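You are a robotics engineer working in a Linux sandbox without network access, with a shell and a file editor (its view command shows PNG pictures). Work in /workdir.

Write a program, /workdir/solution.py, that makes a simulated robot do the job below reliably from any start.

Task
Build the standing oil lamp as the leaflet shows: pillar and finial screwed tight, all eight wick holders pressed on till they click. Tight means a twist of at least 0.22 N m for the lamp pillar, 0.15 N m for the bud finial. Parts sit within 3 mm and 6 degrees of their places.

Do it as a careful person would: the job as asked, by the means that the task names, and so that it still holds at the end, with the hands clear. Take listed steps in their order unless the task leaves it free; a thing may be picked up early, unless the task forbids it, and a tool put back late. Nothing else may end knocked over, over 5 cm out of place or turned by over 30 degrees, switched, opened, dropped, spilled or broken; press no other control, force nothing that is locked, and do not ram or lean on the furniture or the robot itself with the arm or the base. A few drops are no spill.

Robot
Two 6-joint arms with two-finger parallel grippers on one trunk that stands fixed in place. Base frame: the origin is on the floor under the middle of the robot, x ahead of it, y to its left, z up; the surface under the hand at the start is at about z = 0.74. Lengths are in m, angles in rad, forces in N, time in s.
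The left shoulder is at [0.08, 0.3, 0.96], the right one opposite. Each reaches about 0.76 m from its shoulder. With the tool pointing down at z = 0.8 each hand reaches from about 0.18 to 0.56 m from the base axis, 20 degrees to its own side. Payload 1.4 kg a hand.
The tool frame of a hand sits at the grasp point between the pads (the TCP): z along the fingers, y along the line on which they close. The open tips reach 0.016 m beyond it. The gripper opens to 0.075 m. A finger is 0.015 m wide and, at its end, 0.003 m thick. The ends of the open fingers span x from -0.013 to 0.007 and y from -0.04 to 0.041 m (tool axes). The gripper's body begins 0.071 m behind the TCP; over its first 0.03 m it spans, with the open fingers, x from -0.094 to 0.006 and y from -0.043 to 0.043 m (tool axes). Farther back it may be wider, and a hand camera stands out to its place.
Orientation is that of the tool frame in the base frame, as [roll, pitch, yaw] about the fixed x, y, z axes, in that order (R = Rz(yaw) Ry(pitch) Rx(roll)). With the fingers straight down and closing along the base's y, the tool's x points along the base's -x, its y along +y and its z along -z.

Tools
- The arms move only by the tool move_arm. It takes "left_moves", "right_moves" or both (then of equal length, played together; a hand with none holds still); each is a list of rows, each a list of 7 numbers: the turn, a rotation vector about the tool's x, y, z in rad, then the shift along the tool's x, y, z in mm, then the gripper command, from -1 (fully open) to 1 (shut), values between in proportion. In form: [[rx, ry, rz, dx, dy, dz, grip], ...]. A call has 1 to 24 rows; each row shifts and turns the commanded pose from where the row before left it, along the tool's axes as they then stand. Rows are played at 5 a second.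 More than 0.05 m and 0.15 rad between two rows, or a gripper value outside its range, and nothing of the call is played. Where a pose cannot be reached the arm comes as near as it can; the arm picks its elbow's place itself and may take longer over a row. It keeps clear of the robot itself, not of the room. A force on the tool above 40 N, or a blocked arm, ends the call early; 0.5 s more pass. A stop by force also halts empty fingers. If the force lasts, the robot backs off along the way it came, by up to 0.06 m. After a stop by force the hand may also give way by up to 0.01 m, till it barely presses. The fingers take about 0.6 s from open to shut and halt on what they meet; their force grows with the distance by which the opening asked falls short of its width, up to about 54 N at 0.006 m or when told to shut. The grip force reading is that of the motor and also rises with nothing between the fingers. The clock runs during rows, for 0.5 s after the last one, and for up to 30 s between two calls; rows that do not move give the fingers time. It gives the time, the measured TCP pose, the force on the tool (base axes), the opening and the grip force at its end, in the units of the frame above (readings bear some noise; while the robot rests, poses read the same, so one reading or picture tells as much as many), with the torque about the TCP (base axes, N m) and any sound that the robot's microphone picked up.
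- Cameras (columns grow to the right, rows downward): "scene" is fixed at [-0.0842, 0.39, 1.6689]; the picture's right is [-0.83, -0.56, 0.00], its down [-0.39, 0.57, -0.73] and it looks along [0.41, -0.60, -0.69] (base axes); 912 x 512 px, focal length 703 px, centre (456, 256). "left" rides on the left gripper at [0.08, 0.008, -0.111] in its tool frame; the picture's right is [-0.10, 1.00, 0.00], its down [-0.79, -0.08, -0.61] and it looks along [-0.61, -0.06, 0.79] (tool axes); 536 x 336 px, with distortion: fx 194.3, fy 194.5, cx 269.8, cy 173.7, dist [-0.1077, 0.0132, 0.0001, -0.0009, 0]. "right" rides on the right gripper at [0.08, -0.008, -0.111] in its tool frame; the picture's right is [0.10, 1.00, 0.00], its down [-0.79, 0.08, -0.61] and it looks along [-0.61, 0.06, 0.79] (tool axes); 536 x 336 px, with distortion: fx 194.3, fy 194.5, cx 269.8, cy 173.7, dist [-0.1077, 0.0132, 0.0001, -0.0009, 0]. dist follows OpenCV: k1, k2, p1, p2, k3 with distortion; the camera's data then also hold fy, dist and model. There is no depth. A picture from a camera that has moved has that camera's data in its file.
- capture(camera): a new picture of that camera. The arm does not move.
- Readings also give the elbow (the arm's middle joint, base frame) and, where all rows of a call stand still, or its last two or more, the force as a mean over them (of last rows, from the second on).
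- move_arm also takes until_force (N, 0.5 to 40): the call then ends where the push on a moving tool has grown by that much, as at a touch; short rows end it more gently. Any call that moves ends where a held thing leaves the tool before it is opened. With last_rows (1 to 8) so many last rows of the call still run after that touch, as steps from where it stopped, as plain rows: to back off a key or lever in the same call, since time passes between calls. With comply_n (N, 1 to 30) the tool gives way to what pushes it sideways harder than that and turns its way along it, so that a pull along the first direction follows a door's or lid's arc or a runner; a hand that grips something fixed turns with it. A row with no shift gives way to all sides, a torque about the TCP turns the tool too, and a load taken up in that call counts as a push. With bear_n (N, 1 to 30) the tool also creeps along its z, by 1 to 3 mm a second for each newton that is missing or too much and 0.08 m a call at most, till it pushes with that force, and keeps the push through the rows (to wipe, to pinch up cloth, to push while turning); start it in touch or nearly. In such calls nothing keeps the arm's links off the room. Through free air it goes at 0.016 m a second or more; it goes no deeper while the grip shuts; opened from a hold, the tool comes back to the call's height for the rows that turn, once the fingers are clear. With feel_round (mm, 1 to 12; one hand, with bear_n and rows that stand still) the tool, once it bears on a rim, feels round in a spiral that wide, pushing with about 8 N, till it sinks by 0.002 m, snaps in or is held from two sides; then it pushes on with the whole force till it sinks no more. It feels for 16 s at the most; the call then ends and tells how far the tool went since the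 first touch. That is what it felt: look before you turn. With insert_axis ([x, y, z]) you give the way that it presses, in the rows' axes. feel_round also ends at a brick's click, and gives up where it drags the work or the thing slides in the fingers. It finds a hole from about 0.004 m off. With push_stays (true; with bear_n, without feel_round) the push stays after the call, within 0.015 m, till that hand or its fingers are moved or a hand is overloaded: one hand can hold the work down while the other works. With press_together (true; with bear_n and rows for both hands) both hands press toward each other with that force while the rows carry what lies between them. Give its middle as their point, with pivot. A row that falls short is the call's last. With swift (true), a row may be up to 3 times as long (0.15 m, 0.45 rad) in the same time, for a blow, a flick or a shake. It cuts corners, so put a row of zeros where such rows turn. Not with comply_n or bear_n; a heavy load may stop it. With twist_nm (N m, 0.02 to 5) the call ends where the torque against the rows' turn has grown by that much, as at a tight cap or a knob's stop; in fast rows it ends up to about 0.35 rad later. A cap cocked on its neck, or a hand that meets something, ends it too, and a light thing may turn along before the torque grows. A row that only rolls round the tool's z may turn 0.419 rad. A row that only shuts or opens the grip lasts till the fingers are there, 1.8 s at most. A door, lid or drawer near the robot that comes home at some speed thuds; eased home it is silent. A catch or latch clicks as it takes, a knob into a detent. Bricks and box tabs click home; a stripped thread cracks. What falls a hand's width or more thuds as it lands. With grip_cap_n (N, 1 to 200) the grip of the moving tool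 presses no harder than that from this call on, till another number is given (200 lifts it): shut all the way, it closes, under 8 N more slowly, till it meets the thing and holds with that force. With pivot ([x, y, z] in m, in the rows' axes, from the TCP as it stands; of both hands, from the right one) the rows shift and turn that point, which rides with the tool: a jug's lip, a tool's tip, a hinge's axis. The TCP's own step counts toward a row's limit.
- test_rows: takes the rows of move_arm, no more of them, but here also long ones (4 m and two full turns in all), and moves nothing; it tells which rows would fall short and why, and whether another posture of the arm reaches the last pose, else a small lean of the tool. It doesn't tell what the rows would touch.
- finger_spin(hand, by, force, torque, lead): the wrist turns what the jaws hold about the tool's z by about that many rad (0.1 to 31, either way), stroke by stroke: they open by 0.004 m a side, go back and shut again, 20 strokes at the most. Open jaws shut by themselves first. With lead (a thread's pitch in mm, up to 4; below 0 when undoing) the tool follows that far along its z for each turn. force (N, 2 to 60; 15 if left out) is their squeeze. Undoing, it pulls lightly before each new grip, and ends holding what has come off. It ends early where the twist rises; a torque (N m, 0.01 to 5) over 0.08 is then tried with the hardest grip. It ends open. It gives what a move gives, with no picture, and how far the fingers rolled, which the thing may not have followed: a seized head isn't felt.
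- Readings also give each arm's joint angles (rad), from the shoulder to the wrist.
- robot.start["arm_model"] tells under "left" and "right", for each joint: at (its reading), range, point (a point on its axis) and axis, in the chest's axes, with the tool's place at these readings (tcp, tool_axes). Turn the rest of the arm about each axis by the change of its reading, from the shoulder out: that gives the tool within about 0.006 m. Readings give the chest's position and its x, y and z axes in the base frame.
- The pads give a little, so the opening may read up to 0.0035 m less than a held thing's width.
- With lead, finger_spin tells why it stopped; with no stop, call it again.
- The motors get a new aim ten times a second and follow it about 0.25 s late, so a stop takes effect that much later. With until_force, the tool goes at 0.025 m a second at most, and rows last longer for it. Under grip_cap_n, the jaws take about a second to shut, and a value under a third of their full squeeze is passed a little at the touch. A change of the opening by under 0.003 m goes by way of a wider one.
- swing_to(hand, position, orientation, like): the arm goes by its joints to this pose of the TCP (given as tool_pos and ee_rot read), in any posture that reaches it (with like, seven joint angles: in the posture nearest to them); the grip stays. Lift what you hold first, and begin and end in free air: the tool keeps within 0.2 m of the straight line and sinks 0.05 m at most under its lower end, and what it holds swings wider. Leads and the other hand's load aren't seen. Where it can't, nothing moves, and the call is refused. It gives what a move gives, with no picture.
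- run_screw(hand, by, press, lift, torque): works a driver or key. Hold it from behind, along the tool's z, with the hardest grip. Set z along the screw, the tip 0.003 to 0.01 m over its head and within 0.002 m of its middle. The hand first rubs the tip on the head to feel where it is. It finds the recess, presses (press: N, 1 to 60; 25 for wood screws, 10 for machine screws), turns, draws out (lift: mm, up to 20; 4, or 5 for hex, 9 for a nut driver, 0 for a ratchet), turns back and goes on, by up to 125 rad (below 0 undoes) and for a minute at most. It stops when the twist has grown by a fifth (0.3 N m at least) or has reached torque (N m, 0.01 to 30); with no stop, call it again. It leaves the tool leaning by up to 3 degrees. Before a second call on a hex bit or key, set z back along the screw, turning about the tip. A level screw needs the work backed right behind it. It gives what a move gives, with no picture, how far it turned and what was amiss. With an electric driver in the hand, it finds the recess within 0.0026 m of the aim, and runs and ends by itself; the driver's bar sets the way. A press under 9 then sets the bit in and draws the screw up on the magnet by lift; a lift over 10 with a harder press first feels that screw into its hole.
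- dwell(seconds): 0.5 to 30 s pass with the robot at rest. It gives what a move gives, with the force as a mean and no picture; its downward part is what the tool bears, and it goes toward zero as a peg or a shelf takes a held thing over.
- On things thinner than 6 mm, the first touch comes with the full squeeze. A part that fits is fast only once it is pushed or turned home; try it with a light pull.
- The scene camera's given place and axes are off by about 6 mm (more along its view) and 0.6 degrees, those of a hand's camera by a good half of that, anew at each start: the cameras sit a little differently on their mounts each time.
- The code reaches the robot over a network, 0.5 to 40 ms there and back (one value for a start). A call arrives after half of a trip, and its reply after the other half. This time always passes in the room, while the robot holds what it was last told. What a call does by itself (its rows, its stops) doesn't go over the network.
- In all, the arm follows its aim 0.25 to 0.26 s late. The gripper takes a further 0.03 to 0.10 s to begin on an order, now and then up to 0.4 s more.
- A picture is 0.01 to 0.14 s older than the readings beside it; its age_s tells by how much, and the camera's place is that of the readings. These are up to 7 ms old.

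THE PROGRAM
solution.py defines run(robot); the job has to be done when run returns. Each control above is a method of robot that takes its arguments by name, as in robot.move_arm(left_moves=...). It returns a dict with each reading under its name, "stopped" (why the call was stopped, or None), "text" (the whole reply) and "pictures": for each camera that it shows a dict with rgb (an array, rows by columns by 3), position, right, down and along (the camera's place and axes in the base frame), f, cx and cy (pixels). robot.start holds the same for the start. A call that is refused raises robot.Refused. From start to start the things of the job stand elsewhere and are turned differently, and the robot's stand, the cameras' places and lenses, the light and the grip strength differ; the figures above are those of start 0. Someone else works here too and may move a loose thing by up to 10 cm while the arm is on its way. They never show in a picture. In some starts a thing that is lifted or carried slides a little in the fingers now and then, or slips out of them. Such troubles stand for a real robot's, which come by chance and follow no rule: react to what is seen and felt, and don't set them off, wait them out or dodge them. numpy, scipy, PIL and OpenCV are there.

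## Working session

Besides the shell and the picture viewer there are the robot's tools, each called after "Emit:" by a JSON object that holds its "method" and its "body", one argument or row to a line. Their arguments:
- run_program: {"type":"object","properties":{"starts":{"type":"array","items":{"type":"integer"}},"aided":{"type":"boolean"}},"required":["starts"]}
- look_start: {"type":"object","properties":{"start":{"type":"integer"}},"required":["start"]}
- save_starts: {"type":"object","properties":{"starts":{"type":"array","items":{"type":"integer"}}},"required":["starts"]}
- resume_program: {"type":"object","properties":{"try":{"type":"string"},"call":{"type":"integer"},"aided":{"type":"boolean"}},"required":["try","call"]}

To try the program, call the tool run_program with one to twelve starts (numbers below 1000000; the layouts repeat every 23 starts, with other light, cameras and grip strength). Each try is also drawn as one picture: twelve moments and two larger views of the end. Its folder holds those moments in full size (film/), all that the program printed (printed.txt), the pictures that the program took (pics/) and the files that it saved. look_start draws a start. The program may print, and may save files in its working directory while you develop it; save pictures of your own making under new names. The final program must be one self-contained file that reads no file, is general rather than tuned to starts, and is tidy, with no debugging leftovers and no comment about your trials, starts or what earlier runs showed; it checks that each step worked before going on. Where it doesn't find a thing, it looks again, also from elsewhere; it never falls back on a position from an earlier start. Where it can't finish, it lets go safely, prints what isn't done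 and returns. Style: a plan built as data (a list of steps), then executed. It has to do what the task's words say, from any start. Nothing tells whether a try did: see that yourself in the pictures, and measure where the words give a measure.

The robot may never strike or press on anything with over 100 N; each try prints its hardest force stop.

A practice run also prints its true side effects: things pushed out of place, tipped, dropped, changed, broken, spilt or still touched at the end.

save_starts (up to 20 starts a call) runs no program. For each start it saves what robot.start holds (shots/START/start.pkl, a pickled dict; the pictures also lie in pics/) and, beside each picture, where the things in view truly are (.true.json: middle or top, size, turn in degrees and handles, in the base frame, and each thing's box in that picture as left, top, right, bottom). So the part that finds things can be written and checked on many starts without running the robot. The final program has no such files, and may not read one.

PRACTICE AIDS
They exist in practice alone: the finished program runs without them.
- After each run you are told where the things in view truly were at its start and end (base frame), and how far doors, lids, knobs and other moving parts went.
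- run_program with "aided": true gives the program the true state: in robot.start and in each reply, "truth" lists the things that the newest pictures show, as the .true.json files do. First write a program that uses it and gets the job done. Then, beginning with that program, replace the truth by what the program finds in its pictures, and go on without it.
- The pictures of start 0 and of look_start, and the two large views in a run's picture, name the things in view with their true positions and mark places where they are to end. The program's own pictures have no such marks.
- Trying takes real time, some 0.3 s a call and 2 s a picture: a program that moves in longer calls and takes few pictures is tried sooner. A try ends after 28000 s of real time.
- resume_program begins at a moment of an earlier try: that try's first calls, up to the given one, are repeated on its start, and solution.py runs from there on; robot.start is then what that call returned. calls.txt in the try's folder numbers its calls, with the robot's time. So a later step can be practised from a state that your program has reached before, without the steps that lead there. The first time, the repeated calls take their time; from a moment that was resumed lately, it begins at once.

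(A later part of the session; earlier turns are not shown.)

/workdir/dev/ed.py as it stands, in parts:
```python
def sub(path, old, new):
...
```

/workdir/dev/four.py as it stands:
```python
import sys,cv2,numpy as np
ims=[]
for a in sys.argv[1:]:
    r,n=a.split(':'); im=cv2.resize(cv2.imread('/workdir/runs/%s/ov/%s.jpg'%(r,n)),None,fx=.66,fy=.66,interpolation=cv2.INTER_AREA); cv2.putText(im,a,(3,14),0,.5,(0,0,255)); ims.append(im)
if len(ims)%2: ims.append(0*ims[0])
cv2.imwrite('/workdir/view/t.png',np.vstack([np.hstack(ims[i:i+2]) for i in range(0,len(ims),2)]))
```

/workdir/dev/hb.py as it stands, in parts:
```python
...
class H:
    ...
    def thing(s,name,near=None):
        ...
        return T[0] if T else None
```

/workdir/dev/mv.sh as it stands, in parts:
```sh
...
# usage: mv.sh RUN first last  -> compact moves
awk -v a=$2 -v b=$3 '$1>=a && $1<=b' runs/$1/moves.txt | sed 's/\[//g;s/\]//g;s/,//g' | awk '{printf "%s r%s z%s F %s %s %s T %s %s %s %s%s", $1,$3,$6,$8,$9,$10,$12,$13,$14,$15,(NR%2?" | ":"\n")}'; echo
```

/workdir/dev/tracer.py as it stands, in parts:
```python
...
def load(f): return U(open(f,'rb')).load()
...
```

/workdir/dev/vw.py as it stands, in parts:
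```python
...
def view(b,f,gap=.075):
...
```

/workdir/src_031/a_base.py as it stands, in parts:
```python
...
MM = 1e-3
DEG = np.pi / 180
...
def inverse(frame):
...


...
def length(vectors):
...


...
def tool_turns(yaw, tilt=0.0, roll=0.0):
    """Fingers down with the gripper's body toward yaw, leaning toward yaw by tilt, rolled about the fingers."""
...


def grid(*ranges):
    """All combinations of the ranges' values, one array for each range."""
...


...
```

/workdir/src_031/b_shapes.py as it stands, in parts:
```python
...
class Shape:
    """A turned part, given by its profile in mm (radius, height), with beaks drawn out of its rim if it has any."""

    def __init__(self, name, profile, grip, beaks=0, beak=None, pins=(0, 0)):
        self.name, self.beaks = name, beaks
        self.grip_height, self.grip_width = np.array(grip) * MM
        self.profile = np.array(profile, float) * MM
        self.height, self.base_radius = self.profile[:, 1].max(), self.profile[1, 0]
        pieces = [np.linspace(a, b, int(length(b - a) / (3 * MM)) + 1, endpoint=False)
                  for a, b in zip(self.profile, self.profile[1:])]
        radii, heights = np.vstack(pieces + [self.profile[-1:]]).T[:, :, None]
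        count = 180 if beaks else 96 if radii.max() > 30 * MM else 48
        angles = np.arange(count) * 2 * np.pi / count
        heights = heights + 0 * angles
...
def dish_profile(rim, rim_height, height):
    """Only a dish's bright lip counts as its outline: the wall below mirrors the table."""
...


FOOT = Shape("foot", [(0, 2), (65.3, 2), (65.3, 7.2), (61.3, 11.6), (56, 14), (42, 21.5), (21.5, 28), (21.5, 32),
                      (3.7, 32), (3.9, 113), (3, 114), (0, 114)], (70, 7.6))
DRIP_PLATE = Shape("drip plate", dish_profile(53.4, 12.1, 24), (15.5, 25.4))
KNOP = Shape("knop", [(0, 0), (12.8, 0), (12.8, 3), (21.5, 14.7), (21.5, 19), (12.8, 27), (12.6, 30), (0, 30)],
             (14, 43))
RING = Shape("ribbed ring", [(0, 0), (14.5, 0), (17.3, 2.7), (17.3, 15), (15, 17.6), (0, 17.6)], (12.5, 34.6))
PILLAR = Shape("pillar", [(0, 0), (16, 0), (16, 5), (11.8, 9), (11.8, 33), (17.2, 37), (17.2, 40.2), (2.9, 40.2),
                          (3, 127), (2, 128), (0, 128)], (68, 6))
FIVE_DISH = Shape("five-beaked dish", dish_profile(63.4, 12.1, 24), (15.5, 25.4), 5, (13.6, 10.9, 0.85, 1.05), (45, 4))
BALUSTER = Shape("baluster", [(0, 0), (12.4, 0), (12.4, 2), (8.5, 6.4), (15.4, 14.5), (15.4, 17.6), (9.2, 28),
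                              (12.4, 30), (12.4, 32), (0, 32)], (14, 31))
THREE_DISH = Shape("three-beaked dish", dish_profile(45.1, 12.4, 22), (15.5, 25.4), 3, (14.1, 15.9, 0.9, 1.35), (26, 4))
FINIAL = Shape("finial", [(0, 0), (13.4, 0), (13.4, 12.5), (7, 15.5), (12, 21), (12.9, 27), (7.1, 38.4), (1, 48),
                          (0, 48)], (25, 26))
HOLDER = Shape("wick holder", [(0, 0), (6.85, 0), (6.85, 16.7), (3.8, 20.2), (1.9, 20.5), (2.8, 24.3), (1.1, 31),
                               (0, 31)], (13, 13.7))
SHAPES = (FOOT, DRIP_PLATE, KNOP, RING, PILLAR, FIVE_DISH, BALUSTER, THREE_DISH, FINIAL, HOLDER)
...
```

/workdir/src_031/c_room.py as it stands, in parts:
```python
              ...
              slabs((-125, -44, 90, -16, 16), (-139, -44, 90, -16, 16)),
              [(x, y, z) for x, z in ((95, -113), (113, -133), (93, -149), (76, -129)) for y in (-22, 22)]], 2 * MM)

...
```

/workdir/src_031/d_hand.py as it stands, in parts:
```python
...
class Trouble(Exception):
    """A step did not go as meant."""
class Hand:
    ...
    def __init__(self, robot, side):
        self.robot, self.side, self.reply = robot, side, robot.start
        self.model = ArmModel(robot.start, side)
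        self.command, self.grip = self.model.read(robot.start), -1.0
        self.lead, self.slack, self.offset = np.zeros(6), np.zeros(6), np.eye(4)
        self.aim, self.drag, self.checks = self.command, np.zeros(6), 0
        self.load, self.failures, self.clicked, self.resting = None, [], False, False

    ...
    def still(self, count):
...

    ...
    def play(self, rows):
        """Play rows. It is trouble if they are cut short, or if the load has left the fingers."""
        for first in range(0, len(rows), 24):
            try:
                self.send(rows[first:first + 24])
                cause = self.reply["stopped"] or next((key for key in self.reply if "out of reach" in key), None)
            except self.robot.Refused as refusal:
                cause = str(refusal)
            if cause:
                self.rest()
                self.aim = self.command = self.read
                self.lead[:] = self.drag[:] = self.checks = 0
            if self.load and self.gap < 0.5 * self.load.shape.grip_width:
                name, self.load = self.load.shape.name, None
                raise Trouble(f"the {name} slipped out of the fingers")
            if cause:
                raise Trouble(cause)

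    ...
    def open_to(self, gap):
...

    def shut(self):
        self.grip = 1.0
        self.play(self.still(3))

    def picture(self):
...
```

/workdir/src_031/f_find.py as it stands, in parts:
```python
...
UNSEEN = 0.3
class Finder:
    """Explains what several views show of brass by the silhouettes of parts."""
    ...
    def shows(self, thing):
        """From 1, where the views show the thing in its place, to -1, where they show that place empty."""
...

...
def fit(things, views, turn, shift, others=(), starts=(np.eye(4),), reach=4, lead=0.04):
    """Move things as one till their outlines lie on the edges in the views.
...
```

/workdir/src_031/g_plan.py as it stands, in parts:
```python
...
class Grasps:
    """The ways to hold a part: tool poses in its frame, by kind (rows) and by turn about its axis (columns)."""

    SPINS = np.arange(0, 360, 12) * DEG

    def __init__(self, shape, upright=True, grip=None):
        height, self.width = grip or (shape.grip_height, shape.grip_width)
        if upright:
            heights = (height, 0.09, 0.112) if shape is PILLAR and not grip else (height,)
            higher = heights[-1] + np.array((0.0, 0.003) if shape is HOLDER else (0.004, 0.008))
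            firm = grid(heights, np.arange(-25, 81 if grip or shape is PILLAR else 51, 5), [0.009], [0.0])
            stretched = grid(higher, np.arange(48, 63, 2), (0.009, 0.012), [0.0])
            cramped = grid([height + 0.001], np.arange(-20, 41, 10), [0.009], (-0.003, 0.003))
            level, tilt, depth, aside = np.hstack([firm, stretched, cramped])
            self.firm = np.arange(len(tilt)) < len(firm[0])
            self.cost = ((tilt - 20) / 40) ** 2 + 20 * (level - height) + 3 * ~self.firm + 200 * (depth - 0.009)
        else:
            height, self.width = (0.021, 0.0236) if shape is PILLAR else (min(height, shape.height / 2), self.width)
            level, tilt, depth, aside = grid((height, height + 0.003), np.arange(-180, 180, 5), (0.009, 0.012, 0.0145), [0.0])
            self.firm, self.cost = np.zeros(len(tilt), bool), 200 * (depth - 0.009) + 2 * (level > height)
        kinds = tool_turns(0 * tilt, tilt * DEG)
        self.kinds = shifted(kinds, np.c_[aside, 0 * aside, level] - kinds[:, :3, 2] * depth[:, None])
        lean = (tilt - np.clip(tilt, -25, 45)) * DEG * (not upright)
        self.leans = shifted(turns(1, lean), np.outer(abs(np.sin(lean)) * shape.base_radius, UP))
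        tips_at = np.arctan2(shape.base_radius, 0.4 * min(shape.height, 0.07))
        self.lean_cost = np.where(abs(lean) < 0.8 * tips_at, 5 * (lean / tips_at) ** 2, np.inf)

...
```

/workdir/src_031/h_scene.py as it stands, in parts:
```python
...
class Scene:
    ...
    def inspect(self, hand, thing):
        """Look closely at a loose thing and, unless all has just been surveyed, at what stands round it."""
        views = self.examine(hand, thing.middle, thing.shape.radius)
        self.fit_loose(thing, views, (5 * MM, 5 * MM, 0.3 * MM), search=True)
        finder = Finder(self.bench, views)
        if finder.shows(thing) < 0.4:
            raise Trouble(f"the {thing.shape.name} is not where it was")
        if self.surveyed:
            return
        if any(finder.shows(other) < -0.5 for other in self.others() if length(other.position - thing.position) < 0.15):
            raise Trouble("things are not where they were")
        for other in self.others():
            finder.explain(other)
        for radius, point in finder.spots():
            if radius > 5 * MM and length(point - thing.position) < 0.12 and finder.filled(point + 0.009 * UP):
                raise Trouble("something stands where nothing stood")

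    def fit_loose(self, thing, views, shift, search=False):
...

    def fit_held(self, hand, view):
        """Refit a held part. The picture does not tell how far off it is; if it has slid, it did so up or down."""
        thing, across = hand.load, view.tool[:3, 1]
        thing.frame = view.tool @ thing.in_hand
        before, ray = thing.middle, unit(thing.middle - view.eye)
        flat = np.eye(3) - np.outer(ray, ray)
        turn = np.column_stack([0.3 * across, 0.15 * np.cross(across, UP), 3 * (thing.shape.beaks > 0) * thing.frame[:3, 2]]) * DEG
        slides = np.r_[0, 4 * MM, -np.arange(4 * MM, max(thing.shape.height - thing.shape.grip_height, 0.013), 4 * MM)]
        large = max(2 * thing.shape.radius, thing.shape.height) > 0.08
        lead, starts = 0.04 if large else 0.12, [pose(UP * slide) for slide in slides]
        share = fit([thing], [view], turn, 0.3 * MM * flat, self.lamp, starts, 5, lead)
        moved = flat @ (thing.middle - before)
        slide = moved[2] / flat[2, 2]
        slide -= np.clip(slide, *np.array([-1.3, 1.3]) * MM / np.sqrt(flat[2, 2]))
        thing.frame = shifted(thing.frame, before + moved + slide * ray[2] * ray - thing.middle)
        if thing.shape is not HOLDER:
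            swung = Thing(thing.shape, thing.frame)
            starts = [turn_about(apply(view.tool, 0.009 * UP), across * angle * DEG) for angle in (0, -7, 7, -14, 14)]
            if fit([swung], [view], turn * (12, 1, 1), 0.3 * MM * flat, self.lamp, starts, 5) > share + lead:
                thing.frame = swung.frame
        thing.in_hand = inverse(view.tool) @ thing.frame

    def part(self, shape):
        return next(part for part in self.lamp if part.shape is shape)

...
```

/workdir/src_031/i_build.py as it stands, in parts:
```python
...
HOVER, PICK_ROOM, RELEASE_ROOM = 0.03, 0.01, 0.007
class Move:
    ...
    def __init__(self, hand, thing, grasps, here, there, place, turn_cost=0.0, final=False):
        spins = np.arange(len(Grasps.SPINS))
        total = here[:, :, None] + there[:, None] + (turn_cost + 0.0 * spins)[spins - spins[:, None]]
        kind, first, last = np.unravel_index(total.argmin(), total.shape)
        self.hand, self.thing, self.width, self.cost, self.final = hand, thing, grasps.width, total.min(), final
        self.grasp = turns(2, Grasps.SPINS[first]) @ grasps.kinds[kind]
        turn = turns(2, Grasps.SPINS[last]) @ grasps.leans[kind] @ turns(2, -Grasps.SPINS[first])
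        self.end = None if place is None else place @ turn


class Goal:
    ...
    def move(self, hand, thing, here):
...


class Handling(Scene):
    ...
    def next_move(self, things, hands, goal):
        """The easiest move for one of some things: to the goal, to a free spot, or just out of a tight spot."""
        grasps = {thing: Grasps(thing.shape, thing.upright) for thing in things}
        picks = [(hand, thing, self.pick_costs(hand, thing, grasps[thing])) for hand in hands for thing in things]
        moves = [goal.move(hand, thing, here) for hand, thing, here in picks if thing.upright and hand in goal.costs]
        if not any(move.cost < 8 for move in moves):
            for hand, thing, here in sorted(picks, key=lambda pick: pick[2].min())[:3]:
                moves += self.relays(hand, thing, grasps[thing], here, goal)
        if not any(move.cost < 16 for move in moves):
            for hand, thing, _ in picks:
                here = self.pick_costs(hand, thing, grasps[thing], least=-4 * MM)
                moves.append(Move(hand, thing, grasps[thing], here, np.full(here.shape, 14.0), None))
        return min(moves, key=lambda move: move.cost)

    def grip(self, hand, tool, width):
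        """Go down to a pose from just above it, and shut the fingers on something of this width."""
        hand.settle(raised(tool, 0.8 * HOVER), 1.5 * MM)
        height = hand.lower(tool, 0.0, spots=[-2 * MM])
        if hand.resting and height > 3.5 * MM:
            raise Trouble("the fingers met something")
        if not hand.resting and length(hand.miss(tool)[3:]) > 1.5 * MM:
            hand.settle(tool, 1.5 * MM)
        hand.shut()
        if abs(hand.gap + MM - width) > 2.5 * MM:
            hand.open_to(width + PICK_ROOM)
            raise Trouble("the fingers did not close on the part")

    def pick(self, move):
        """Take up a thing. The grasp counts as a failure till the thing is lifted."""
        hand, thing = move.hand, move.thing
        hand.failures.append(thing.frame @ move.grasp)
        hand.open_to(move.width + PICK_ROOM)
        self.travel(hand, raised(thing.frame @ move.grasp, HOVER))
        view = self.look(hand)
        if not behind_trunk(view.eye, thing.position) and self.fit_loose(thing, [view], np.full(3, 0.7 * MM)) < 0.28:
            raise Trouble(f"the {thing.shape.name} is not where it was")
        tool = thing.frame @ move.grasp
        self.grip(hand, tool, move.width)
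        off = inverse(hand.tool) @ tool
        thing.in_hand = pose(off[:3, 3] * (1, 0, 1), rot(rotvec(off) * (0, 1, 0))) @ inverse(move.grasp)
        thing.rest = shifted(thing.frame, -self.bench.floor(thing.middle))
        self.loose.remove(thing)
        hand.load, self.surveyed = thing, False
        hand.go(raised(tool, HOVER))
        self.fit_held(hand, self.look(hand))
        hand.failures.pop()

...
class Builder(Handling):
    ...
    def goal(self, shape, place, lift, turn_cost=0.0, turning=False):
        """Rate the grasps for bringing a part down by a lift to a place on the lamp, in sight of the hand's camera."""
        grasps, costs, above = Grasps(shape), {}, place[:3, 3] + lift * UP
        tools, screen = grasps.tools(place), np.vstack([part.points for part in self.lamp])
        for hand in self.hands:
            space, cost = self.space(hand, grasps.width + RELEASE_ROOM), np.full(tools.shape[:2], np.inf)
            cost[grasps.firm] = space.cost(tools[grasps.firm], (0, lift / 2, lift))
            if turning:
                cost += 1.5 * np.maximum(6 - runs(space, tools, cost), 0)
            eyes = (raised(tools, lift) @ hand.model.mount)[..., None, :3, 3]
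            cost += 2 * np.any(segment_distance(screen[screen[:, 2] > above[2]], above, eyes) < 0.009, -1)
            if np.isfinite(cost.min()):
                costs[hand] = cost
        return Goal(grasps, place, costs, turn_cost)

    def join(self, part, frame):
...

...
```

View /workdir/view/t.png

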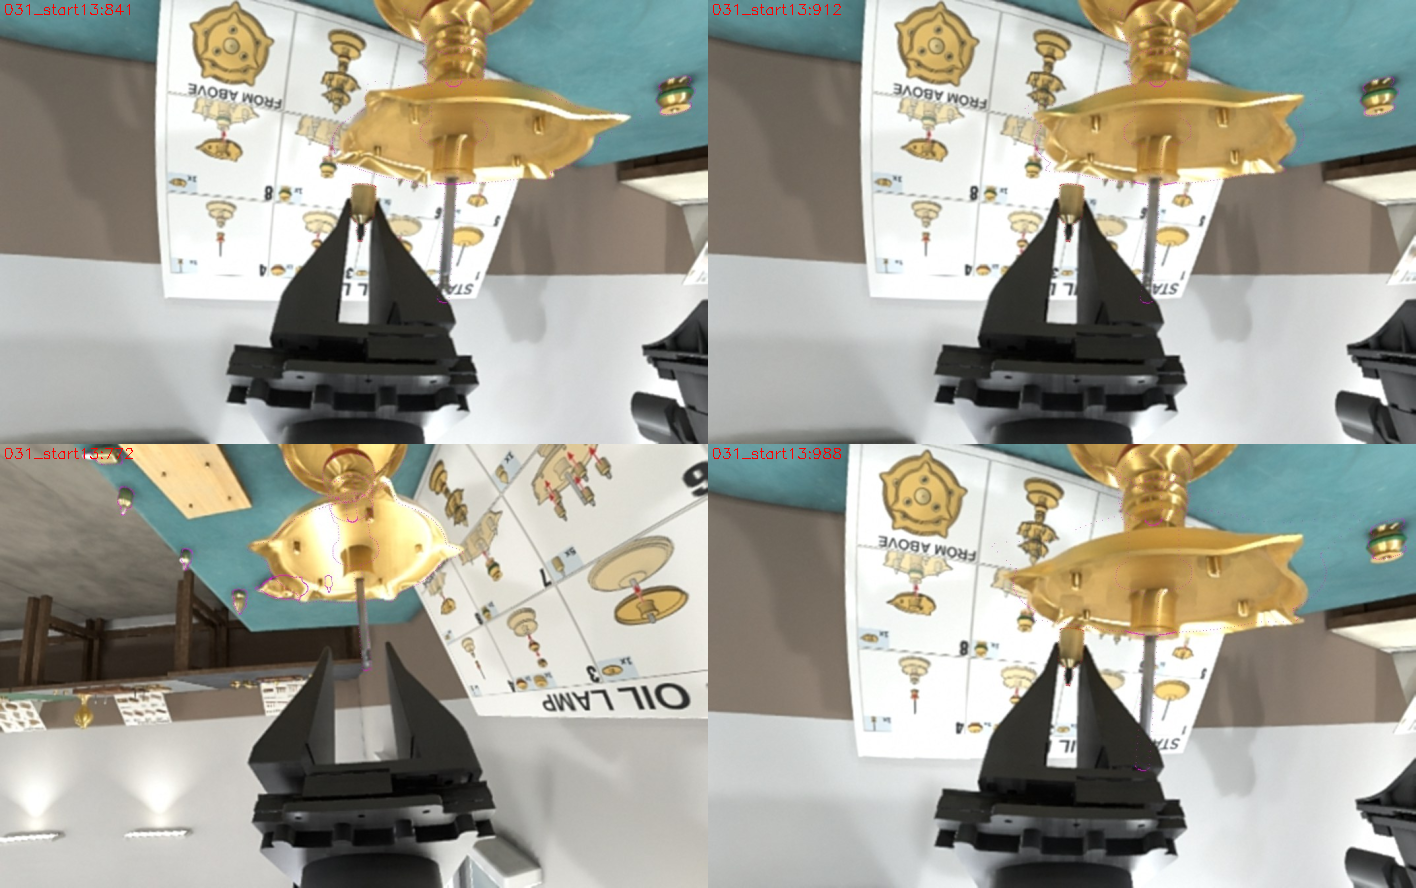

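```bash
cd /workdir; awk '$1>=1553 && $1<=1700' runs/031_start13/log.txt | grep -v "settle\|look(\|travel\|press(" | cut -c1-150 | head -40; ls runs/031_start13/ov/*.jpg | sed 's/.*\///;s/.jpg//' | sort -n | awk '$1>1553 && $1<1900' | tr '\n' ' '
```

```text
1553 2467   fit foot@[548.6  75.5 740. ]/-0 12 [v1553] share 0.74 d [-0.4  0.5 -0. ] r [-0.  0. -0.]
1553 2468   fit five-b@[549.3  75.3 883.6]/38 6 [v1553] share 0.78 d [ 0.7 -0.2 -0.4] r [-0.   0.  -0.1]
1553 2468  look_at_lamp(L) -> v1553 off [-0.4  0.1  0.3]
1553 2468  fit balust@[548.6  75.5 907.9]/-96 1 [v1553] share 0.66 d [-0.  -0.  -0.1] r [ 0.  0. -0.]
1553 2468 ===== 12 slide the three-beaked dish on
1553 2468 fetch(three- .)
1553 2468  next_move([three-@[ 699.5 -219.2  740. ]/96] [R L] .) -> Move(final R three-@[ 699.5 -219.2  740. ]/96 c2.6 tilt50) 
1553 2468  inspect(R three-@[ 699.5 -219.2  740. ]/96)
1563 2482   fit three-@[ 701.3 -218.6  739.7]/98 1 [v1559 v1563] share 0.50 d [ 1.8  0.6 -0.3] r [ 0.  -0.   2.5]
1563 2483  next_move([three-@[ 701.3 -218.6  739.7]/98] [R] .) -> Move(final R three-@[ 701.3 -218.6  739.7]/98 c2.6 tilt50) 
1563 2483  pick(Move(final R three-@[ 701.3 -218.6  739.7]/98 c2.6 tilt50))
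1570 2489   fit three-@[ 701.4 -217.7  739.5]/102 1 [v1570] share 0.77 d [ 0.2  0.9 -0.2] r [ 0.  -0.   3.1]
1582 2496   lower(T[ 694.9 -215.5  760.8]/t50 0) -> -0.001362 miss [ 0.  -0.   0.1  0.3 -0.6  1.4] F[-5.8, -1.3, 1.0] 
1588 2501   shut() -> None gap 24.2
1591 2504   fit three-@[ 692.8 -218.2  759. ]/105 1 [v1591] share 0.54 d [ 0.1 -0.2  0.5] r [-0.1 -0.2  3.4]
1591 2505   fit three-@[ 693.2 -218.3  759.5]/110 1 [v1591] share 0.66 d [ 0.1 -0.   0.6] r [-0.3 -1.5  4.4]
1591 2505 approach(R T[548.6  75.5 986. ]/t0)
1596 2517  fit three-@[529.8  60.4 979. ]/159 1 [v1596] share 0.70 d [ 0.1 -0.1  0.1] r [-0.   0.2  1.4]
1596 2517  fit three-@[529.8  60.4 978.9]/160 1 [v1596] share 0.69 d [ 0. -0. -0.] r [-0.   0.1  0.3]
1596 2517  fit foot@[549.7  74.6 740. ]/0 12 [v1596] share 0.66 d [ 1.1 -0.9 -0. ] r [-0.  0.  0.]
1596 2518  fit five-b@[550.4  75.3 883. ]/39 6 [v1596] share 0.74 d [ 0.7  0.6 -1. ] r [-0.   0.   0.5]
1596 2518 look_at_lamp(R) -> v1596 off [-0.4 -0.3  0.6]
1604 2526  fit three-@[548.8  69.7 983.7]/159 1 [v1604] share 0.72 d [ 0.  -0.   0.1] r [0.  0.  0.8]
1604 2526  fit three-@[548.8  69.7 983.7]/160 1 [v1604] share 0.72 d [ 0. -0.  0.] r [0.  0.  0.1]
1604 2527  fit foot@[549.6  74.8 740. ]/-0 12 [v1604] share 0.62 d [-0.1  0.2 -0. ] r [ 0.  0. -0.]
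1604 2527  fit five-b@[550.3  75.4 882.7]/38 6 [v1604] share 0.74 d [ 0.7  0.6 -1.3] r [-0.   0.  -0.2]
1604 2527 look_at_lamp(R) -> v1604 off [-0.3 -0.2  0.7]
1618 2546 lower(T[543.3  71.7 958.1]/t49 0.035) -> 0.03002 miss [ -0.3   0.2   0.   -2.5   0.2 -30. ] F[2.9, 1.4, 5.4] 
1625 2562 lower(T[553.1  76.6 958.1]/t49 inf) -> 0.02901 miss [ -0.9   0.8  -0.1  -4.5  -2.3 -29. ] F[0.3, 0.8, 1.1] 
1629 2566  fit three-@[562.7  81.4 995.2]/159 1 [v1629] share 0.40 d [-0.1  0.   3.2] r [ 0.2 -0.4  0.4]
1629 2567  fit three-@[562.9  81.4 994.6]/158 1 [v1629] share 0.42 d [ 0.  -0.2 -0.6] r [-0.1  0.3 -1.1]
1629 2567  fit foot@[551.1  77.8 740. ]/-0 12 [v1629] share 0.71 d [1.5 3.  0. ] r [-0.  0.  0.]
1629 2567  fit five-b@[551.4  78.5 883.9]/38 6 [v1629] share 0.73 d [ 0.3  0.7 -0.1] r [-0.   0.  -0.3]
1629 2567 look_at_lamp(R) -> v1629 off [-0.1 -0.1 -0. ]
1639 2585 lower(T[544.7  74.6 955. ]/t49 0.035) -> 0.03221 miss [ -1.    1.   -0.3  -4.5  -1.2 -32.2] F[-0.4, -0.6, 3.1] 
1658 2617 lower(T[544.7  74.6 955. ]/t49 0.035) -> 0.03343 miss [ -0.    0.   -0.5  -1.7   0.8 -33.4] F[3.8, 4.0, 4.4] 
1670 2648 lower(T[556.3  79.5 955. ]/t49 inf) -> 0.03073 miss [ -0.7   1.   -0.2  -4.8  -3.9 -30.7] F[1.3, 1.1, 2.7] 
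1687 2683 lower(T[543.4  73.7 955. ]/t49 0.035) -> 0.02284 miss [  0.2  -0.7  -0.7   1.7   2.5 -22.8] F[1.6, 2.8, 6.8] 
1690 2695 lower(T[543.4  73.7 955. ]/t49 inf) -> 0.02114 miss [  0.5  -0.5  -0.7   2.6   1.4 -21.1] F[-1.4, -0.7, 10.0] 
1693 2711 lower(T[543.4  73.7 955. ]/t49 inf) -> 0.01967 miss [  0.8  -0.5  -0.5   2.7   1.7 -19.7] F[-3.2, -0.6, 11.0] 
1559 1563 1570 1591 1596 1604 1629 1697 1782 1876 
```

```bash
cd /workdir; awk '$1>=1582 && $1<=1588' runs/031_start13/moves.txt | cut -c1-100;  awk '$1>=1604 && $1<=1626' runs/031_start13/log.txt | grep "press(" | cut -c1-100; OMP_NUM_THREADS=1 python3 dev/four.py 031_start13:1570 031_start13:1591 031_start13:1604 031_start13:1629
```

```text
1582 r 2 [ 703.5 -215.5  767.5] F [-5.8, -1.3, 1.0] T [0.01, 0.05, 0.01] g35.8  
1583 r 2 [ 702.9 -216.7  766.7] F [4.9, 0.9, 0.2] T [-0.01, 0.08, -0.01] g35.8  
1584 r 2 [ 702.7 -215.5  766.4] F [-1.9, -0.8, -0.5] T [0.01, -0.02, -0.03] g35.8  
1585 r 2 [ 705.7 -216.5  771.7] F [-4.4, -0.8, 1.3] T [0.04, -0.06, -0.01] g35.8  
1586 r 2 [ 705.9 -214.7  772. ] F [0.8, 0.5, 0.3] T [0.0, 0.02, -0.04] g35.8  
1587 r 2 [ 703.1 -217.3  766.6] F [5.0, 1.6, -0.2] T [-0.03, 0.07, -0.01] g35.8  
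1588 r 3 [ 703.5 -216.8  766.7] F [-3.2, -0.3, -0.5] T [0.02, -0.1, -0.04] g24.2  
1618 2546  press(2.5) -> None [551.8  75.  999.3] F[2.9, 1.4, 5.4]
1619 2549 press(6 [-0.  0.  0.]) -> None [552.4  77.4 997.8] F[-0.9, -1.1, 4.9]
1620 2551 press(6 [ 0. -0.  0.]) -> None [554.4  75.1 997.1] F[-5.4, -2.4, 3.9]
1621 2553 press(6 [-0. -0.  0.]) -> None [553.   76.2 998.2] F[3.3, 2.6, 6.1]
1622 2555 press(6 [-0.  0.  0.]) -> None [552.2  77.3 998.1] F[-4.3, -4.9, 0.0]
1623 2558 press(6 [0. 0. 0.]) -> None [559.   80.  996.7] F[-6.0, -5.0, 2.8]
1625 2562  press(0.7) -> None [563.2  82.1 998.4] F[0.3, 0.8, 1.1]
```

View /workdir/view/t.png

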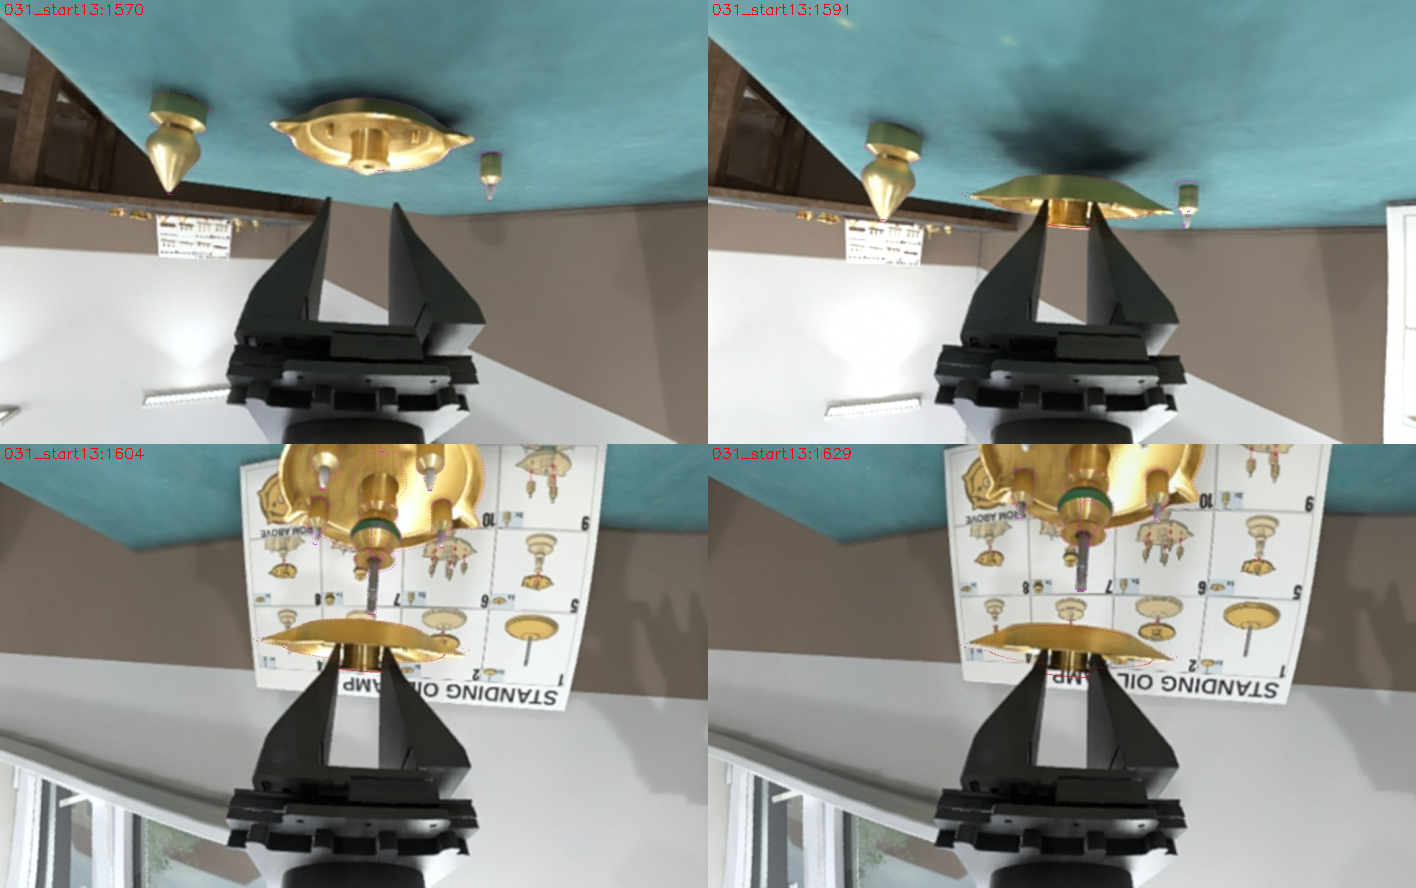

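```bash
cd /workdir; cat > dev/pecks.py <<'E'
import sys,re,collections
d=collections.defaultdict(list)
for f in sys.argv[1:]:
    cur=None
    for l in open(f+'/log.txt'):
        m=re.search(r'pick\(Move\(final (\w) (.{4}).*tilt(\d+)',l)
        if m: cur=[0]; d[m[2]].append((int(m[3]),cur))
        m=re.search(r'lower\(T\[.*\]/t\d+ ([\d.]+)\)',l)
        if m and cur and float(m[1])>0.0065: cur[0]+=1
        if 'release' in l or 'TROUBLE' in l: cur=None
for k,v in d.items():
    g=collections.defaultdict(list)
    for t,c in v:
        if c[0]: g[5*round(t/5)].append(c[0])
    print(k,' | '.join('%d: %s'%(t,''.join(str(min(x,9)) for x in sorted(g[t]))) for t in sorted(g)))
E
python3 dev/pecks.py runs/031_* runs/024_*
```

```text
drip 10: 11 | 15: 1 | 25: 1 | 45: 1111
knop 10: 1 | 15: 1 | 20: 1 | 25: 111 | 30: 1 | 35: 1
ribb 0: 12 | 25: 1 | 30: 11 | 35: 11 | 40: 2
pill 20: 22 | 25: 2 | 35: 2 | 45: 2 | 50: 22 | 55: 2
five 25: 111 | 40: 1111 | 45: 1
wick 5: 11 | 10: 1112 | 15: 11 | 20: 1111 | 25: 1111111111 | 30: 111111122 | 35: 11111111 | 40: 111116 | 45: 11111112 | 50: 1111111139
balu 20: 11 | 30: 1 | 35: 1 | 40: 11 | 45: 11
thre 20: 1 | 35: 1 | 40: 11 | 45: 1 | 50: 1119
fini 30: 22 | 35: 2 | 45: 2 | 50: 2
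```

```bash
cd /workdir; python3 - <<'E'
import sys; sys.path.insert(0,'dev')
from ed import sub
B='src/b_shapes.py'
sub(B,'''with beaks drawn out of its rim if it has any."""
''','''with beaks drawn out of its rim if it has any.

    grip gives the height at which it is best held, its width there, and how high up it can still be held.
    """
''')
sub(B,'self.grip_height, self.grip_width = np.array(grip) * MM','self.grip_height, self.grip_width, self.grip_top = np.array(grip) * MM')
sub(B,'(70, 7.6))','(70, 7.6, 100))')
sub(B,'dish_profile(53.4, 12.1, 24), (15.5, 25.4))','dish_profile(53.4, 12.1, 24), (15.5, 25.4, 23.5))')
sub(B,'(14, 43))','(14, 43, 19))')
sub(B,'(0, 17.6)], (12.5, 34.6))','(0, 17.6)],\n             (12.5, 34.6, 15))')
sub(B,'(68, 6))','(68, 6, 120))')
sub(B,'(15.5, 25.4), 5, (13.6, 10.9, 0.85, 1.05), (45, 4))','(15.5, 25.4, 23.5),\n                  5, (13.6, 10.9, 0.85, 1.05), (45, 4))')
sub(B,'(14, 31))','(14, 31, 17.5))')
sub(B,'(15.5, 25.4), 3, (14.1, 15.9, 0.9, 1.35), (26, 4))','(15.5, 25.4, 22),\n                   3, (14.1, 15.9, 0.9, 1.35), (26, 4))')
sub(B,'(25, 26))','(25, 26, 27))')
sub(B,'(13, 13.7))','(13, 13.7, 16))')
sub('src/c_room.py','((95, -113), (113, -133), (93, -149), (76, -129))','((93, -113), (105, -128), (93, -149), (76, -129))')
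G='src/g_plan.py'
sub(G,'''            higher = heights[-1] + np.array((0.0, 0.003) if shape is HOLDER else (0.004, 0.008))
''','''            higher = [*np.linspace(heights[-1], shape.grip_top, 3), *[self.WICK_HEIGHT] * (shape is HOLDER)]
''')
sub(G,"stretched = grid(higher, np.arange(48, 63, 2), (0.009, 0.012), [0.0])","stretched = grid(higher, np.arange(51, 63), [0.009], [0.0])")
sub(G,"self.cost = ((tilt - 20) / 40) ** 2 + 20 * (level - height) + 3 * ~self.firm + 200 * (depth - 0.009)","self.cost = ((tilt - 20) / 40) ** 2 + 20 * (level - height) + 3 * ~self.firm")
sub(G,'''    SPINS = np.arange(0, 360, 12) * DEG
''','''    SPINS = np.arange(0, 360, 12) * DEG
    WICK_HEIGHT, WICK_WIDTH = 0.031, 0.0045
''')
sub(G,'''        height, self.width = grip or (shape.grip_height, shape.grip_width)
''','''        height, self.width = grip or (shape.grip_height, shape.grip_width)
''')
sub(G,'''        kinds = tool_turns(0 * tilt, tilt * DEG)
''','''        self.widths = np.where((level == self.WICK_HEIGHT) & (shape is HOLDER), self.WICK_WIDTH, self.width)
        self.tilts, kinds = tilt * DEG, tool_turns(0 * tilt, tilt * DEG)
''')
I='src/i_build.py'
sub(I,'''        self.hand, self.thing, self.width, self.cost, self.final = hand, thing, grasps.width, total.min(), final
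''','''        self.hand, self.thing, self.cost, self.final = hand, thing, total.min(), final
        self.opening, self.width = grasps.width + PICK_ROOM, grasps.widths[kind]
''')
sub(I,"hand.open_to(move.width + PICK_ROOM)","hand.open_to(move.opening)")
sub(I,'''        hand.shut()
        if abs(hand.gap + MM - width) > 2.5 * MM:
            hand.open_to(width + PICK_ROOM)
            raise Trouble("the fingers did not close on the part")
''','''        hand.shut(width)
''')
sub(I,'''            hand.shut()
            if abs(hand.gap + MM - grip[1]) > 3 * MM:
                hand.open_to(grip[1] + PICK_ROOM)
                raise Trouble(f"the fingers did not close on the {shape.name}")
''','''            hand.shut(grip[1])
''')
H='src/d_hand.py'
sub(H,'''    def shut(self):
        self.grip = 1.0
        self.play(self.still(3))
''','''    def shut(self, width):
        """Shut the fingers on something of this width."""
        opening, self.grip = self.gap, 1.0
        self.play(self.still(3))
        self.hold = self.gap
        if abs(self.gap + MM - width) > 2.7 * MM:
            self.open_to(opening)
            raise Trouble("the fingers did not close on the part")
''')
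sub(H,"self.gap < 0.5 * self.load.shape.grip_width","self.gap < 0.5 * self.hold")
sub(H,"self.load, self.failures, self.clicked, self.resting = None, [], False, False","self.load, self.hold, self.failures, self.clicked, self.resting = None, 0.0, [], False, False")
sub(I,"        return min(moves, key=lambda move: move.cost)","        return min(moves, key=lambda move: (move.cost, length(move.thing.position - move.hand.model.base)))")
sub(I,'''            if turning:
''','''            cost += (np.maximum(grasps.tilts[:, None] - 38 * DEG, 0) / (8 * DEG)) ** 2
            if turning:
''')
S='src/h_scene.py'
sub(S,'''        self.fit_loose(thing, views, (5 * MM, 5 * MM, 0.3 * MM), search=True)
        finder = Finder(self.bench, views)
        if finder.shows(thing) < 0.4:
''','''        share = self.fit_loose(thing, views, (5 * MM, 5 * MM, 0.3 * MM), search=True)
        finder = Finder(self.bench, views)
        if share < (UNSEEN if finder.shows(thing) > 0.4 else 0.6):
''')
sub(S,'''        thing.in_hand = inverse(view.tool) @ thing.frame

''','''        thing.in_hand = inverse(view.tool) @ thing.frame
        return share

''')
sub(S,'''            if fit([swung], [view], turn * (12, 1, 1), 0.3 * MM * flat, self.lamp, starts, 5) > share + lead:
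                thing.frame = swung.frame
''','''            better = fit([swung], [view], turn * (12, 1, 1), 0.3 * MM * flat, self.lamp, starts, 5)
            if better > share + lead:
                thing.frame, share = swung.frame, better
''')
E
sed -n '/def look_at_lamp/,/return view/p' src/i_build.py; awk '$1>=1975 && $1<=1999' runs/031_start6/log.txt | grep -v "look(\|travel" | cut -c1-150 | head -20; dev/mv.sh 031_start6 1988 1999
```

```text
    def look_at_lamp(self, hand):
        view = self.look(hand)
        if hand.load:
            self.fit_held(hand, view)
        if self.fit_lamp([view], held=[hand.load] if hand.load else []) < 0.2:
            raise Trouble("the lamp is not where it was")
        hand.offset = view.offset
        view.tool, view.camera = view.offset @ view.tool, view.offset @ view.camera
        return view
1975 3637 settle(T[ 594.4 -220.9  990.8]/t65 0.001) -> None miss [-0.8  0.  -0.3 -0.2 -0.7 -0.8]
1976 3641 shut() -> None gap 24.0
1985 3688 release(R)
1992 3711  fit foot@[ 597.3 -212.7  740. ]/-0 17 [v1992] share 0.30 d [ 0.4  0.4 -0. ] r [ 0. -0.  0.]
1992 3711  fit five-b@[ 598.4 -208.   882.5]/61 6 [v1992] share 0.73 d [ 1.1  4.7 -1.5] r [-0.   0.  -1.8]
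1992 3711  fit three-@[ 597.6 -212.8  938.9]/112 4 [v1992] share 0.42 d [ 0.3 -0.1 -1.1] r [-0.  -0.  -0.9]
1992 3711 look_at_lamp(R) -> v1992 off [-0.5 -0.4  0.5]
1993 3713 settle(T[ 594.8 -220.5  990.8]/t65 0.001) -> None miss [-0.6  0.1 -0.6  0.8 -0.4  0.8]
1994 3715 shut() -> None gap 23.5
1997 3726 !! stopped in row 5 (right hand): the held thing left the tool; the commanded pose is now the measured one None
1998 3727 TROUBLE stopped in row 5 (right hand): the held thing left the tool; the commanded pose is now the measured one
1998 3728 let_go()
1988 r24 z995.7 F -4.7 2.4 -0.1 T -0.09 -0.06 -0.12 g32.2 | 1989 r6 z992.9 F -5.5 2.7 -1.8 T 0.04 0.0 0.05 g31.9
1990 r1 z992.6 F -3.7 1.1 -0.2 T 0.01 -0.03 0.02 g31.9 | 1991 r1 z992.6 F -3.4 0.9 -1.1 T -0.01 0.05 -0.01 g31.9
1993 r2 z992.1 F -5.2 2.6 -1.7 T -0.01 0.01 -0.02 g31.9 | 1994 r3 z992.2 F 3.7 -2.6 3.5 T -0.05 -0.08 0.08 g23.5
1995 r5 z991.6 F -1.2 -3.7 2.8 T -0.16 -0.27 0.38 g22.9 | 1996 r2 z991.5 F -1.8 -1.8 3.1 T -0.19 -0.27 -0.02 g23.0
1997 r5 z992.2 F -8.8 -5.0 3.9 T 0.05 -0.07 0.02 g0.0 | 1998 r1 z992.1 F -8.2 -5.0 4.5 T 0.05 -0.13 -0.03 g0.0
1999 r2 z991. F -6.9 -7.2 4.5 T 0.03 -0.07 0.03 g10.2 | 
```

```bash
cd /workdir; grep -n "===== 17" runs/031_start6/log.txt; awk '/===== 17/{f=1} f && $1<=1999' runs/031_start6/log.txt | grep "stroke\|shut\|fit foot\|settle(.*0.001)\|start_thread\|lower" | cut -c1-140 | tail -32; OMP_NUM_THREADS=1 python3 dev/four.py 031_start6:1992 031_start6:$(ls runs/031_start6/ov/*.jpg | sed 's/.*\///;s/.jpg//' | sort -n | awk '$1<1992' | tail -3 | head -1)
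```

```text
1095:1596 2434 ===== 17 screw the finial tight
1832 3026 settle(T[ 592.2 -217.7  993.1]/t65 0.001) -> None miss [-0.4 -0.1 -0.3  0.7  0.2  0.2]
1833 3029 shut() -> None gap 24.0
1843 3071  fit foot@[ 594.9 -210.6  740. ]/-0 17 [v1843] share 0.39 d [ 0.2 -0.6 -0. ] r [-0. -0. -0.]
1844 3073 settle(T[ 592.4 -218.3  992.6]/t65 0.001) -> None miss [-0.4  0.1 -0.4  0.1 -0.3  0.3]
1845 3075 shut() -> None gap 24.0
1855 3127  fit foot@[ 595.5 -210.6  740. ]/-0 17 [v1855] share 0.43 d [ 0.6 -0.  -0. ] r [ 0. -0. -0.]
1856 3129 settle(T[ 593.  -218.3  992.2]/t65 0.001) -> None miss [-0.3 -0.1 -0.5 -0.2 -0.9  0.3]
1857 3132 shut() -> None gap 24.1
1867 3198  fit foot@[ 595.7 -211.2  740. ]/-0 17 [v1867] share 0.37 d [ 0.2 -0.6 -0. ] r [-0. -0. -0.]
1868 3200 settle(T[ 593.2 -219.   991.8]/t65 0.001) -> None miss [-0.2  0.4 -0.2 -0.9 -0.3 -0. ]
1869 3203 shut() -> None gap 24.2
1880 3268  fit foot@[ 595.8 -211.6  740. ]/-0 17 [v1880] share 0.38 d [ 0.1 -0.4 -0. ] r [-0. -0. -0.]
1882 3270 settle(T[ 593.3 -219.3  991.4]/t65 0.001) -> None miss [-0.5 -0.  -0.3  0.5 -0.1  1.2]
1883 3275 shut() -> None gap 24.0
1898 3350  fit foot@[ 595.8 -212.5  740. ]/-0 17 [v1898] share 0.38 d [-0. -1. -0.] r [ 0. -0. -0.]
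1900 3352 settle(T[ 593.3 -220.3  991. ]/t65 0.001) -> None miss [-0.4  0.3 -0.1 -0.7  0.   0. ]
1901 3356 shut() -> None gap 23.8
1917 3428  fit foot@[ 596.  -212.7  740. ]/-0 17 [v1917] share 0.33 d [ 0.2 -0.2 -0. ] r [-0.  0. -0.]
1922 3433 settle(T[ 593.5 -220.5  990.8]/t65 0.001) -> None miss [-0.4 -0.6 -0.1  0.9 -1.5  2.5]
1923 3437 shut() -> None gap 23.6
1938 3506  fit foot@[ 596.5 -212.4  740. ]/-0 17 [v1938] share 0.43 d [ 0.5  0.3 -0. ] r [ 0. -0. -0.]
1941 3509 settle(T[ 594.  -220.2  990.8]/t65 0.001) -> None miss [-0.1 -0.1 -0.3 -0.   0.  -1.3]
1942 3512 shut() -> None gap 23.9
1957 3573  fit foot@[ 596.7 -212.6  740. ]/-0 17 [v1957] share 0.38 d [ 0.2 -0.2 -0. ] r [ 0. -0. -0.]
1958 3575 settle(T[ 594.2 -220.4  990.8]/t65 0.001) -> None miss [-0.2  0.2 -0.2 -0.7  0.2  1.2]
1959 3578 shut() -> None gap 24.2
1974 3635  fit foot@[ 596.9 -213.1  740. ]/-0 17 [v1974] share 0.38 d [ 0.2 -0.5 -0. ] r [ 0. -0. -0.]
1975 3637 settle(T[ 594.4 -220.9  990.8]/t65 0.001) -> None miss [-0.8  0.  -0.3 -0.2 -0.7 -0.8]
1976 3641 shut() -> None gap 24.0
1992 3711  fit foot@[ 597.3 -212.7  740. ]/-0 17 [v1992] share 0.30 d [ 0.4  0.4 -0. ] r [ 0. -0.  0.]
1993 3713 settle(T[ 594.8 -220.5  990.8]/t65 0.001) -> None miss [-0.6  0.1 -0.6  0.8 -0.4  0.8]
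1994 3715 shut() -> None gap 23.5
```

View /workdir/view/t.png

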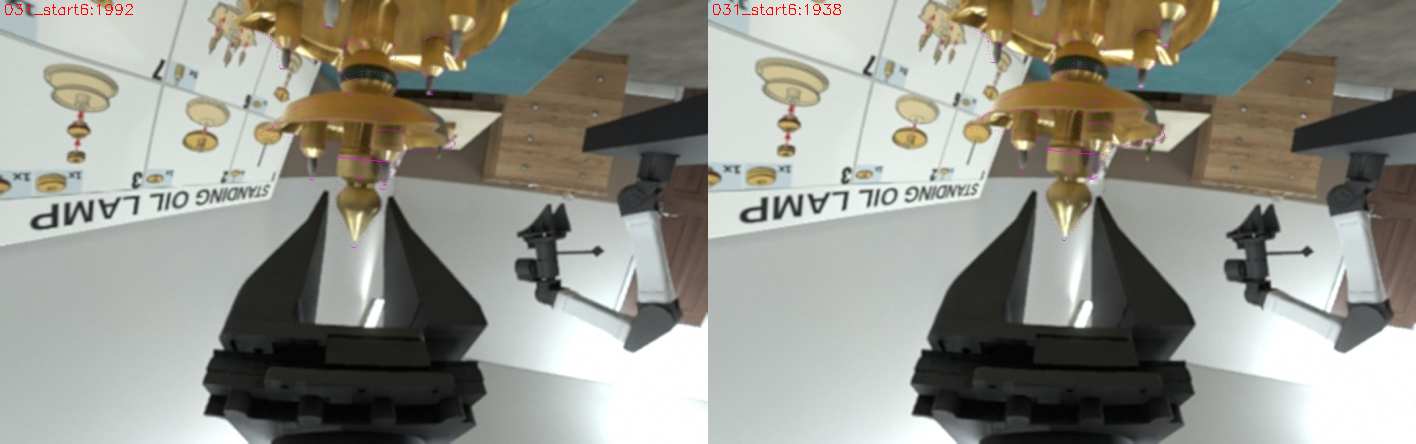

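```bash
cd /workdir; awk '$1>=1883 && $1<=1997' runs/031_start6/moves.txt | sed 's/\[//g;s/\]//g;s/,//g' | awk '{g=substr($15,2)+0; if(g<26){printf "%s ", $14; p=1} else if(p){printf "(%s)\n",$1; p=0}}'; echo; awk '$1>=2075' runs/031_start6/moves.txt | sed 's/\[//g;s/\]//g;s/,//g' | awk '{g=substr($15,2)+0; if(g<26&&g>20){printf "%s ", $14; p=1} else if(p){printf "(%s)\n",$1; p=0}}'; grep "stroke" runs/031_start6/log.txt | cut -c1-120; for s in 1 2 3 4; do echo "start $s"; grep "stroke" runs/031_start$s/log.txt | cut -c1-120;  awk '$1>=1500' runs/031_start$s/moves.txt | sed 's/\[//g;s/\]//g;s/,//g' | awk '{g=substr($15,2)+0; if(g<26&&g>20){printf "%s ", $14; p=1} else if(p){printf "(%s)\n",$1; p=0}}' | tail -2; done
```

```text
0.02 0.11 0.12 0.08 0.09 0.08 0.07 0.05 0.05 0.01 (1893)
-0.03 0.13 0.14 0.12 0.1 0.1 0.07 0.07 0.08 0.07 -0.02 (1912)
0.02 0.11 0.1 0.1 0.07 0.07 0.08 0.05 0.06 0.0 (1933)
0.0 0.11 0.13 0.09 0.07 0.07 0.07 0.04 0.06 -0.03 (1952)
0.01 0.11 0.09 0.1 0.09 0.04 0.03 0.05 0.05 -0.01 (1969)
-0.01 0.13 0.11 0.18 0.14 0.11 0.11 0.06 0.13 0.19 0.0 (1987)
0.08 0.38 -0.02 0.02 
0.03 0.41 0.4 0.07 (2107)
 650  909 stroke(pillar@[ 589.9 -200.7  849. ]/36 [0.0386 0.0344] 0.104) -> [R T[-2.  -6.1 45. ]/t45 2.094] 
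1687 2558 stroke(finial@[ 592.7 -199.5  968. ]/60 [0.025 0.026] 0.222) -> [R T[-2.5 -7.8 28.8]/t65 2.094] 
2071 3802 stroke(finial@[ 596.5 -203.1  962. ]/60 [0.025 0.026] 0.222) -> [R T[-2.6 -8.  28.1]/t70 2.094] 
start 1
 485  731 stroke(pillar@[564.6 -24.6 849. ]/84 [0.0386 0.0344] 0.104) -> [R T[-0.8 -7.8 43.1]/t60 1.885] 
1651 2749 stroke(finial@[565.  -24.1 968. ]/72 [0.025 0.026] 0.222) -> [R T[-0.9 -8.4 28.1]/t70 1.885] 
0.0 0.05 0.05 0.09 0.1 0.08 0.06 0.08 -0.03 (1950)
-0.03 0.09 0.1 0.28 0.3 -0.04 (1963)
start 2
 422  701 stroke(pillar@[ 424.  -339.4  849. ]/120 [0.0386 0.0344] 0.104) -> [R T[-2.  -6.1 45. ]/t45 2.723] 
1643 2827 stroke(finial@[ 424.4 -338.6  968. ]/84 [0.025 0.026] 0.222) -> [R T[-1.2 -3.6 33.2]/t25 2.513] 
0.02 0.04 0.05 0.05 0.08 0.05 0.03 0.01 0.08 0.1 -0.09 (1869)
0.0 0.21 0.23 0.25 0.32 0.01 (1882)
start 3
 458  758 stroke(pillar@[ 545.9 -355.2  849. ]/36 [0.0386 0.0344] 0.104) -> [R T[-2.3 -7.  43.8]/t55 2.723] 
1627 2821 stroke(finial@[ 546.3 -356.2  968. ]/60 [0.025 0.026] 0.222) -> [R T[-4.1 -7.1 28.8]/t65 2.304] 
0.02 0.1 0.07 0.08 0.05 0.05 0.08 0.08 0.08 0.14 0.01 (1904)
0.02 0.21 0.21 0.25 0.29 0.29 -0.07 (1919)
start 4
 381  621 stroke(pillar@[ 479.9 -326.3  849. ]/36 [0.0386 0.0344] 0.104) -> [R T[-2.  -6.1 45. ]/t45 2.513] 
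1510 2397 stroke(finial@[ 478.8 -324.8  968. ]/24 [0.025 0.026] 0.222) -> [R T[-2.  -6.1 31.4]/t45 2.513] 
0.0 0.09 0.11 0.03 0.09 0.03 0.06 0.09 0.06 0.07 0.01 (1728)
0.06 0.09 0.07 0.08 0.11 0.27 0.22 0.31 0.3 0.01 (1745)
```

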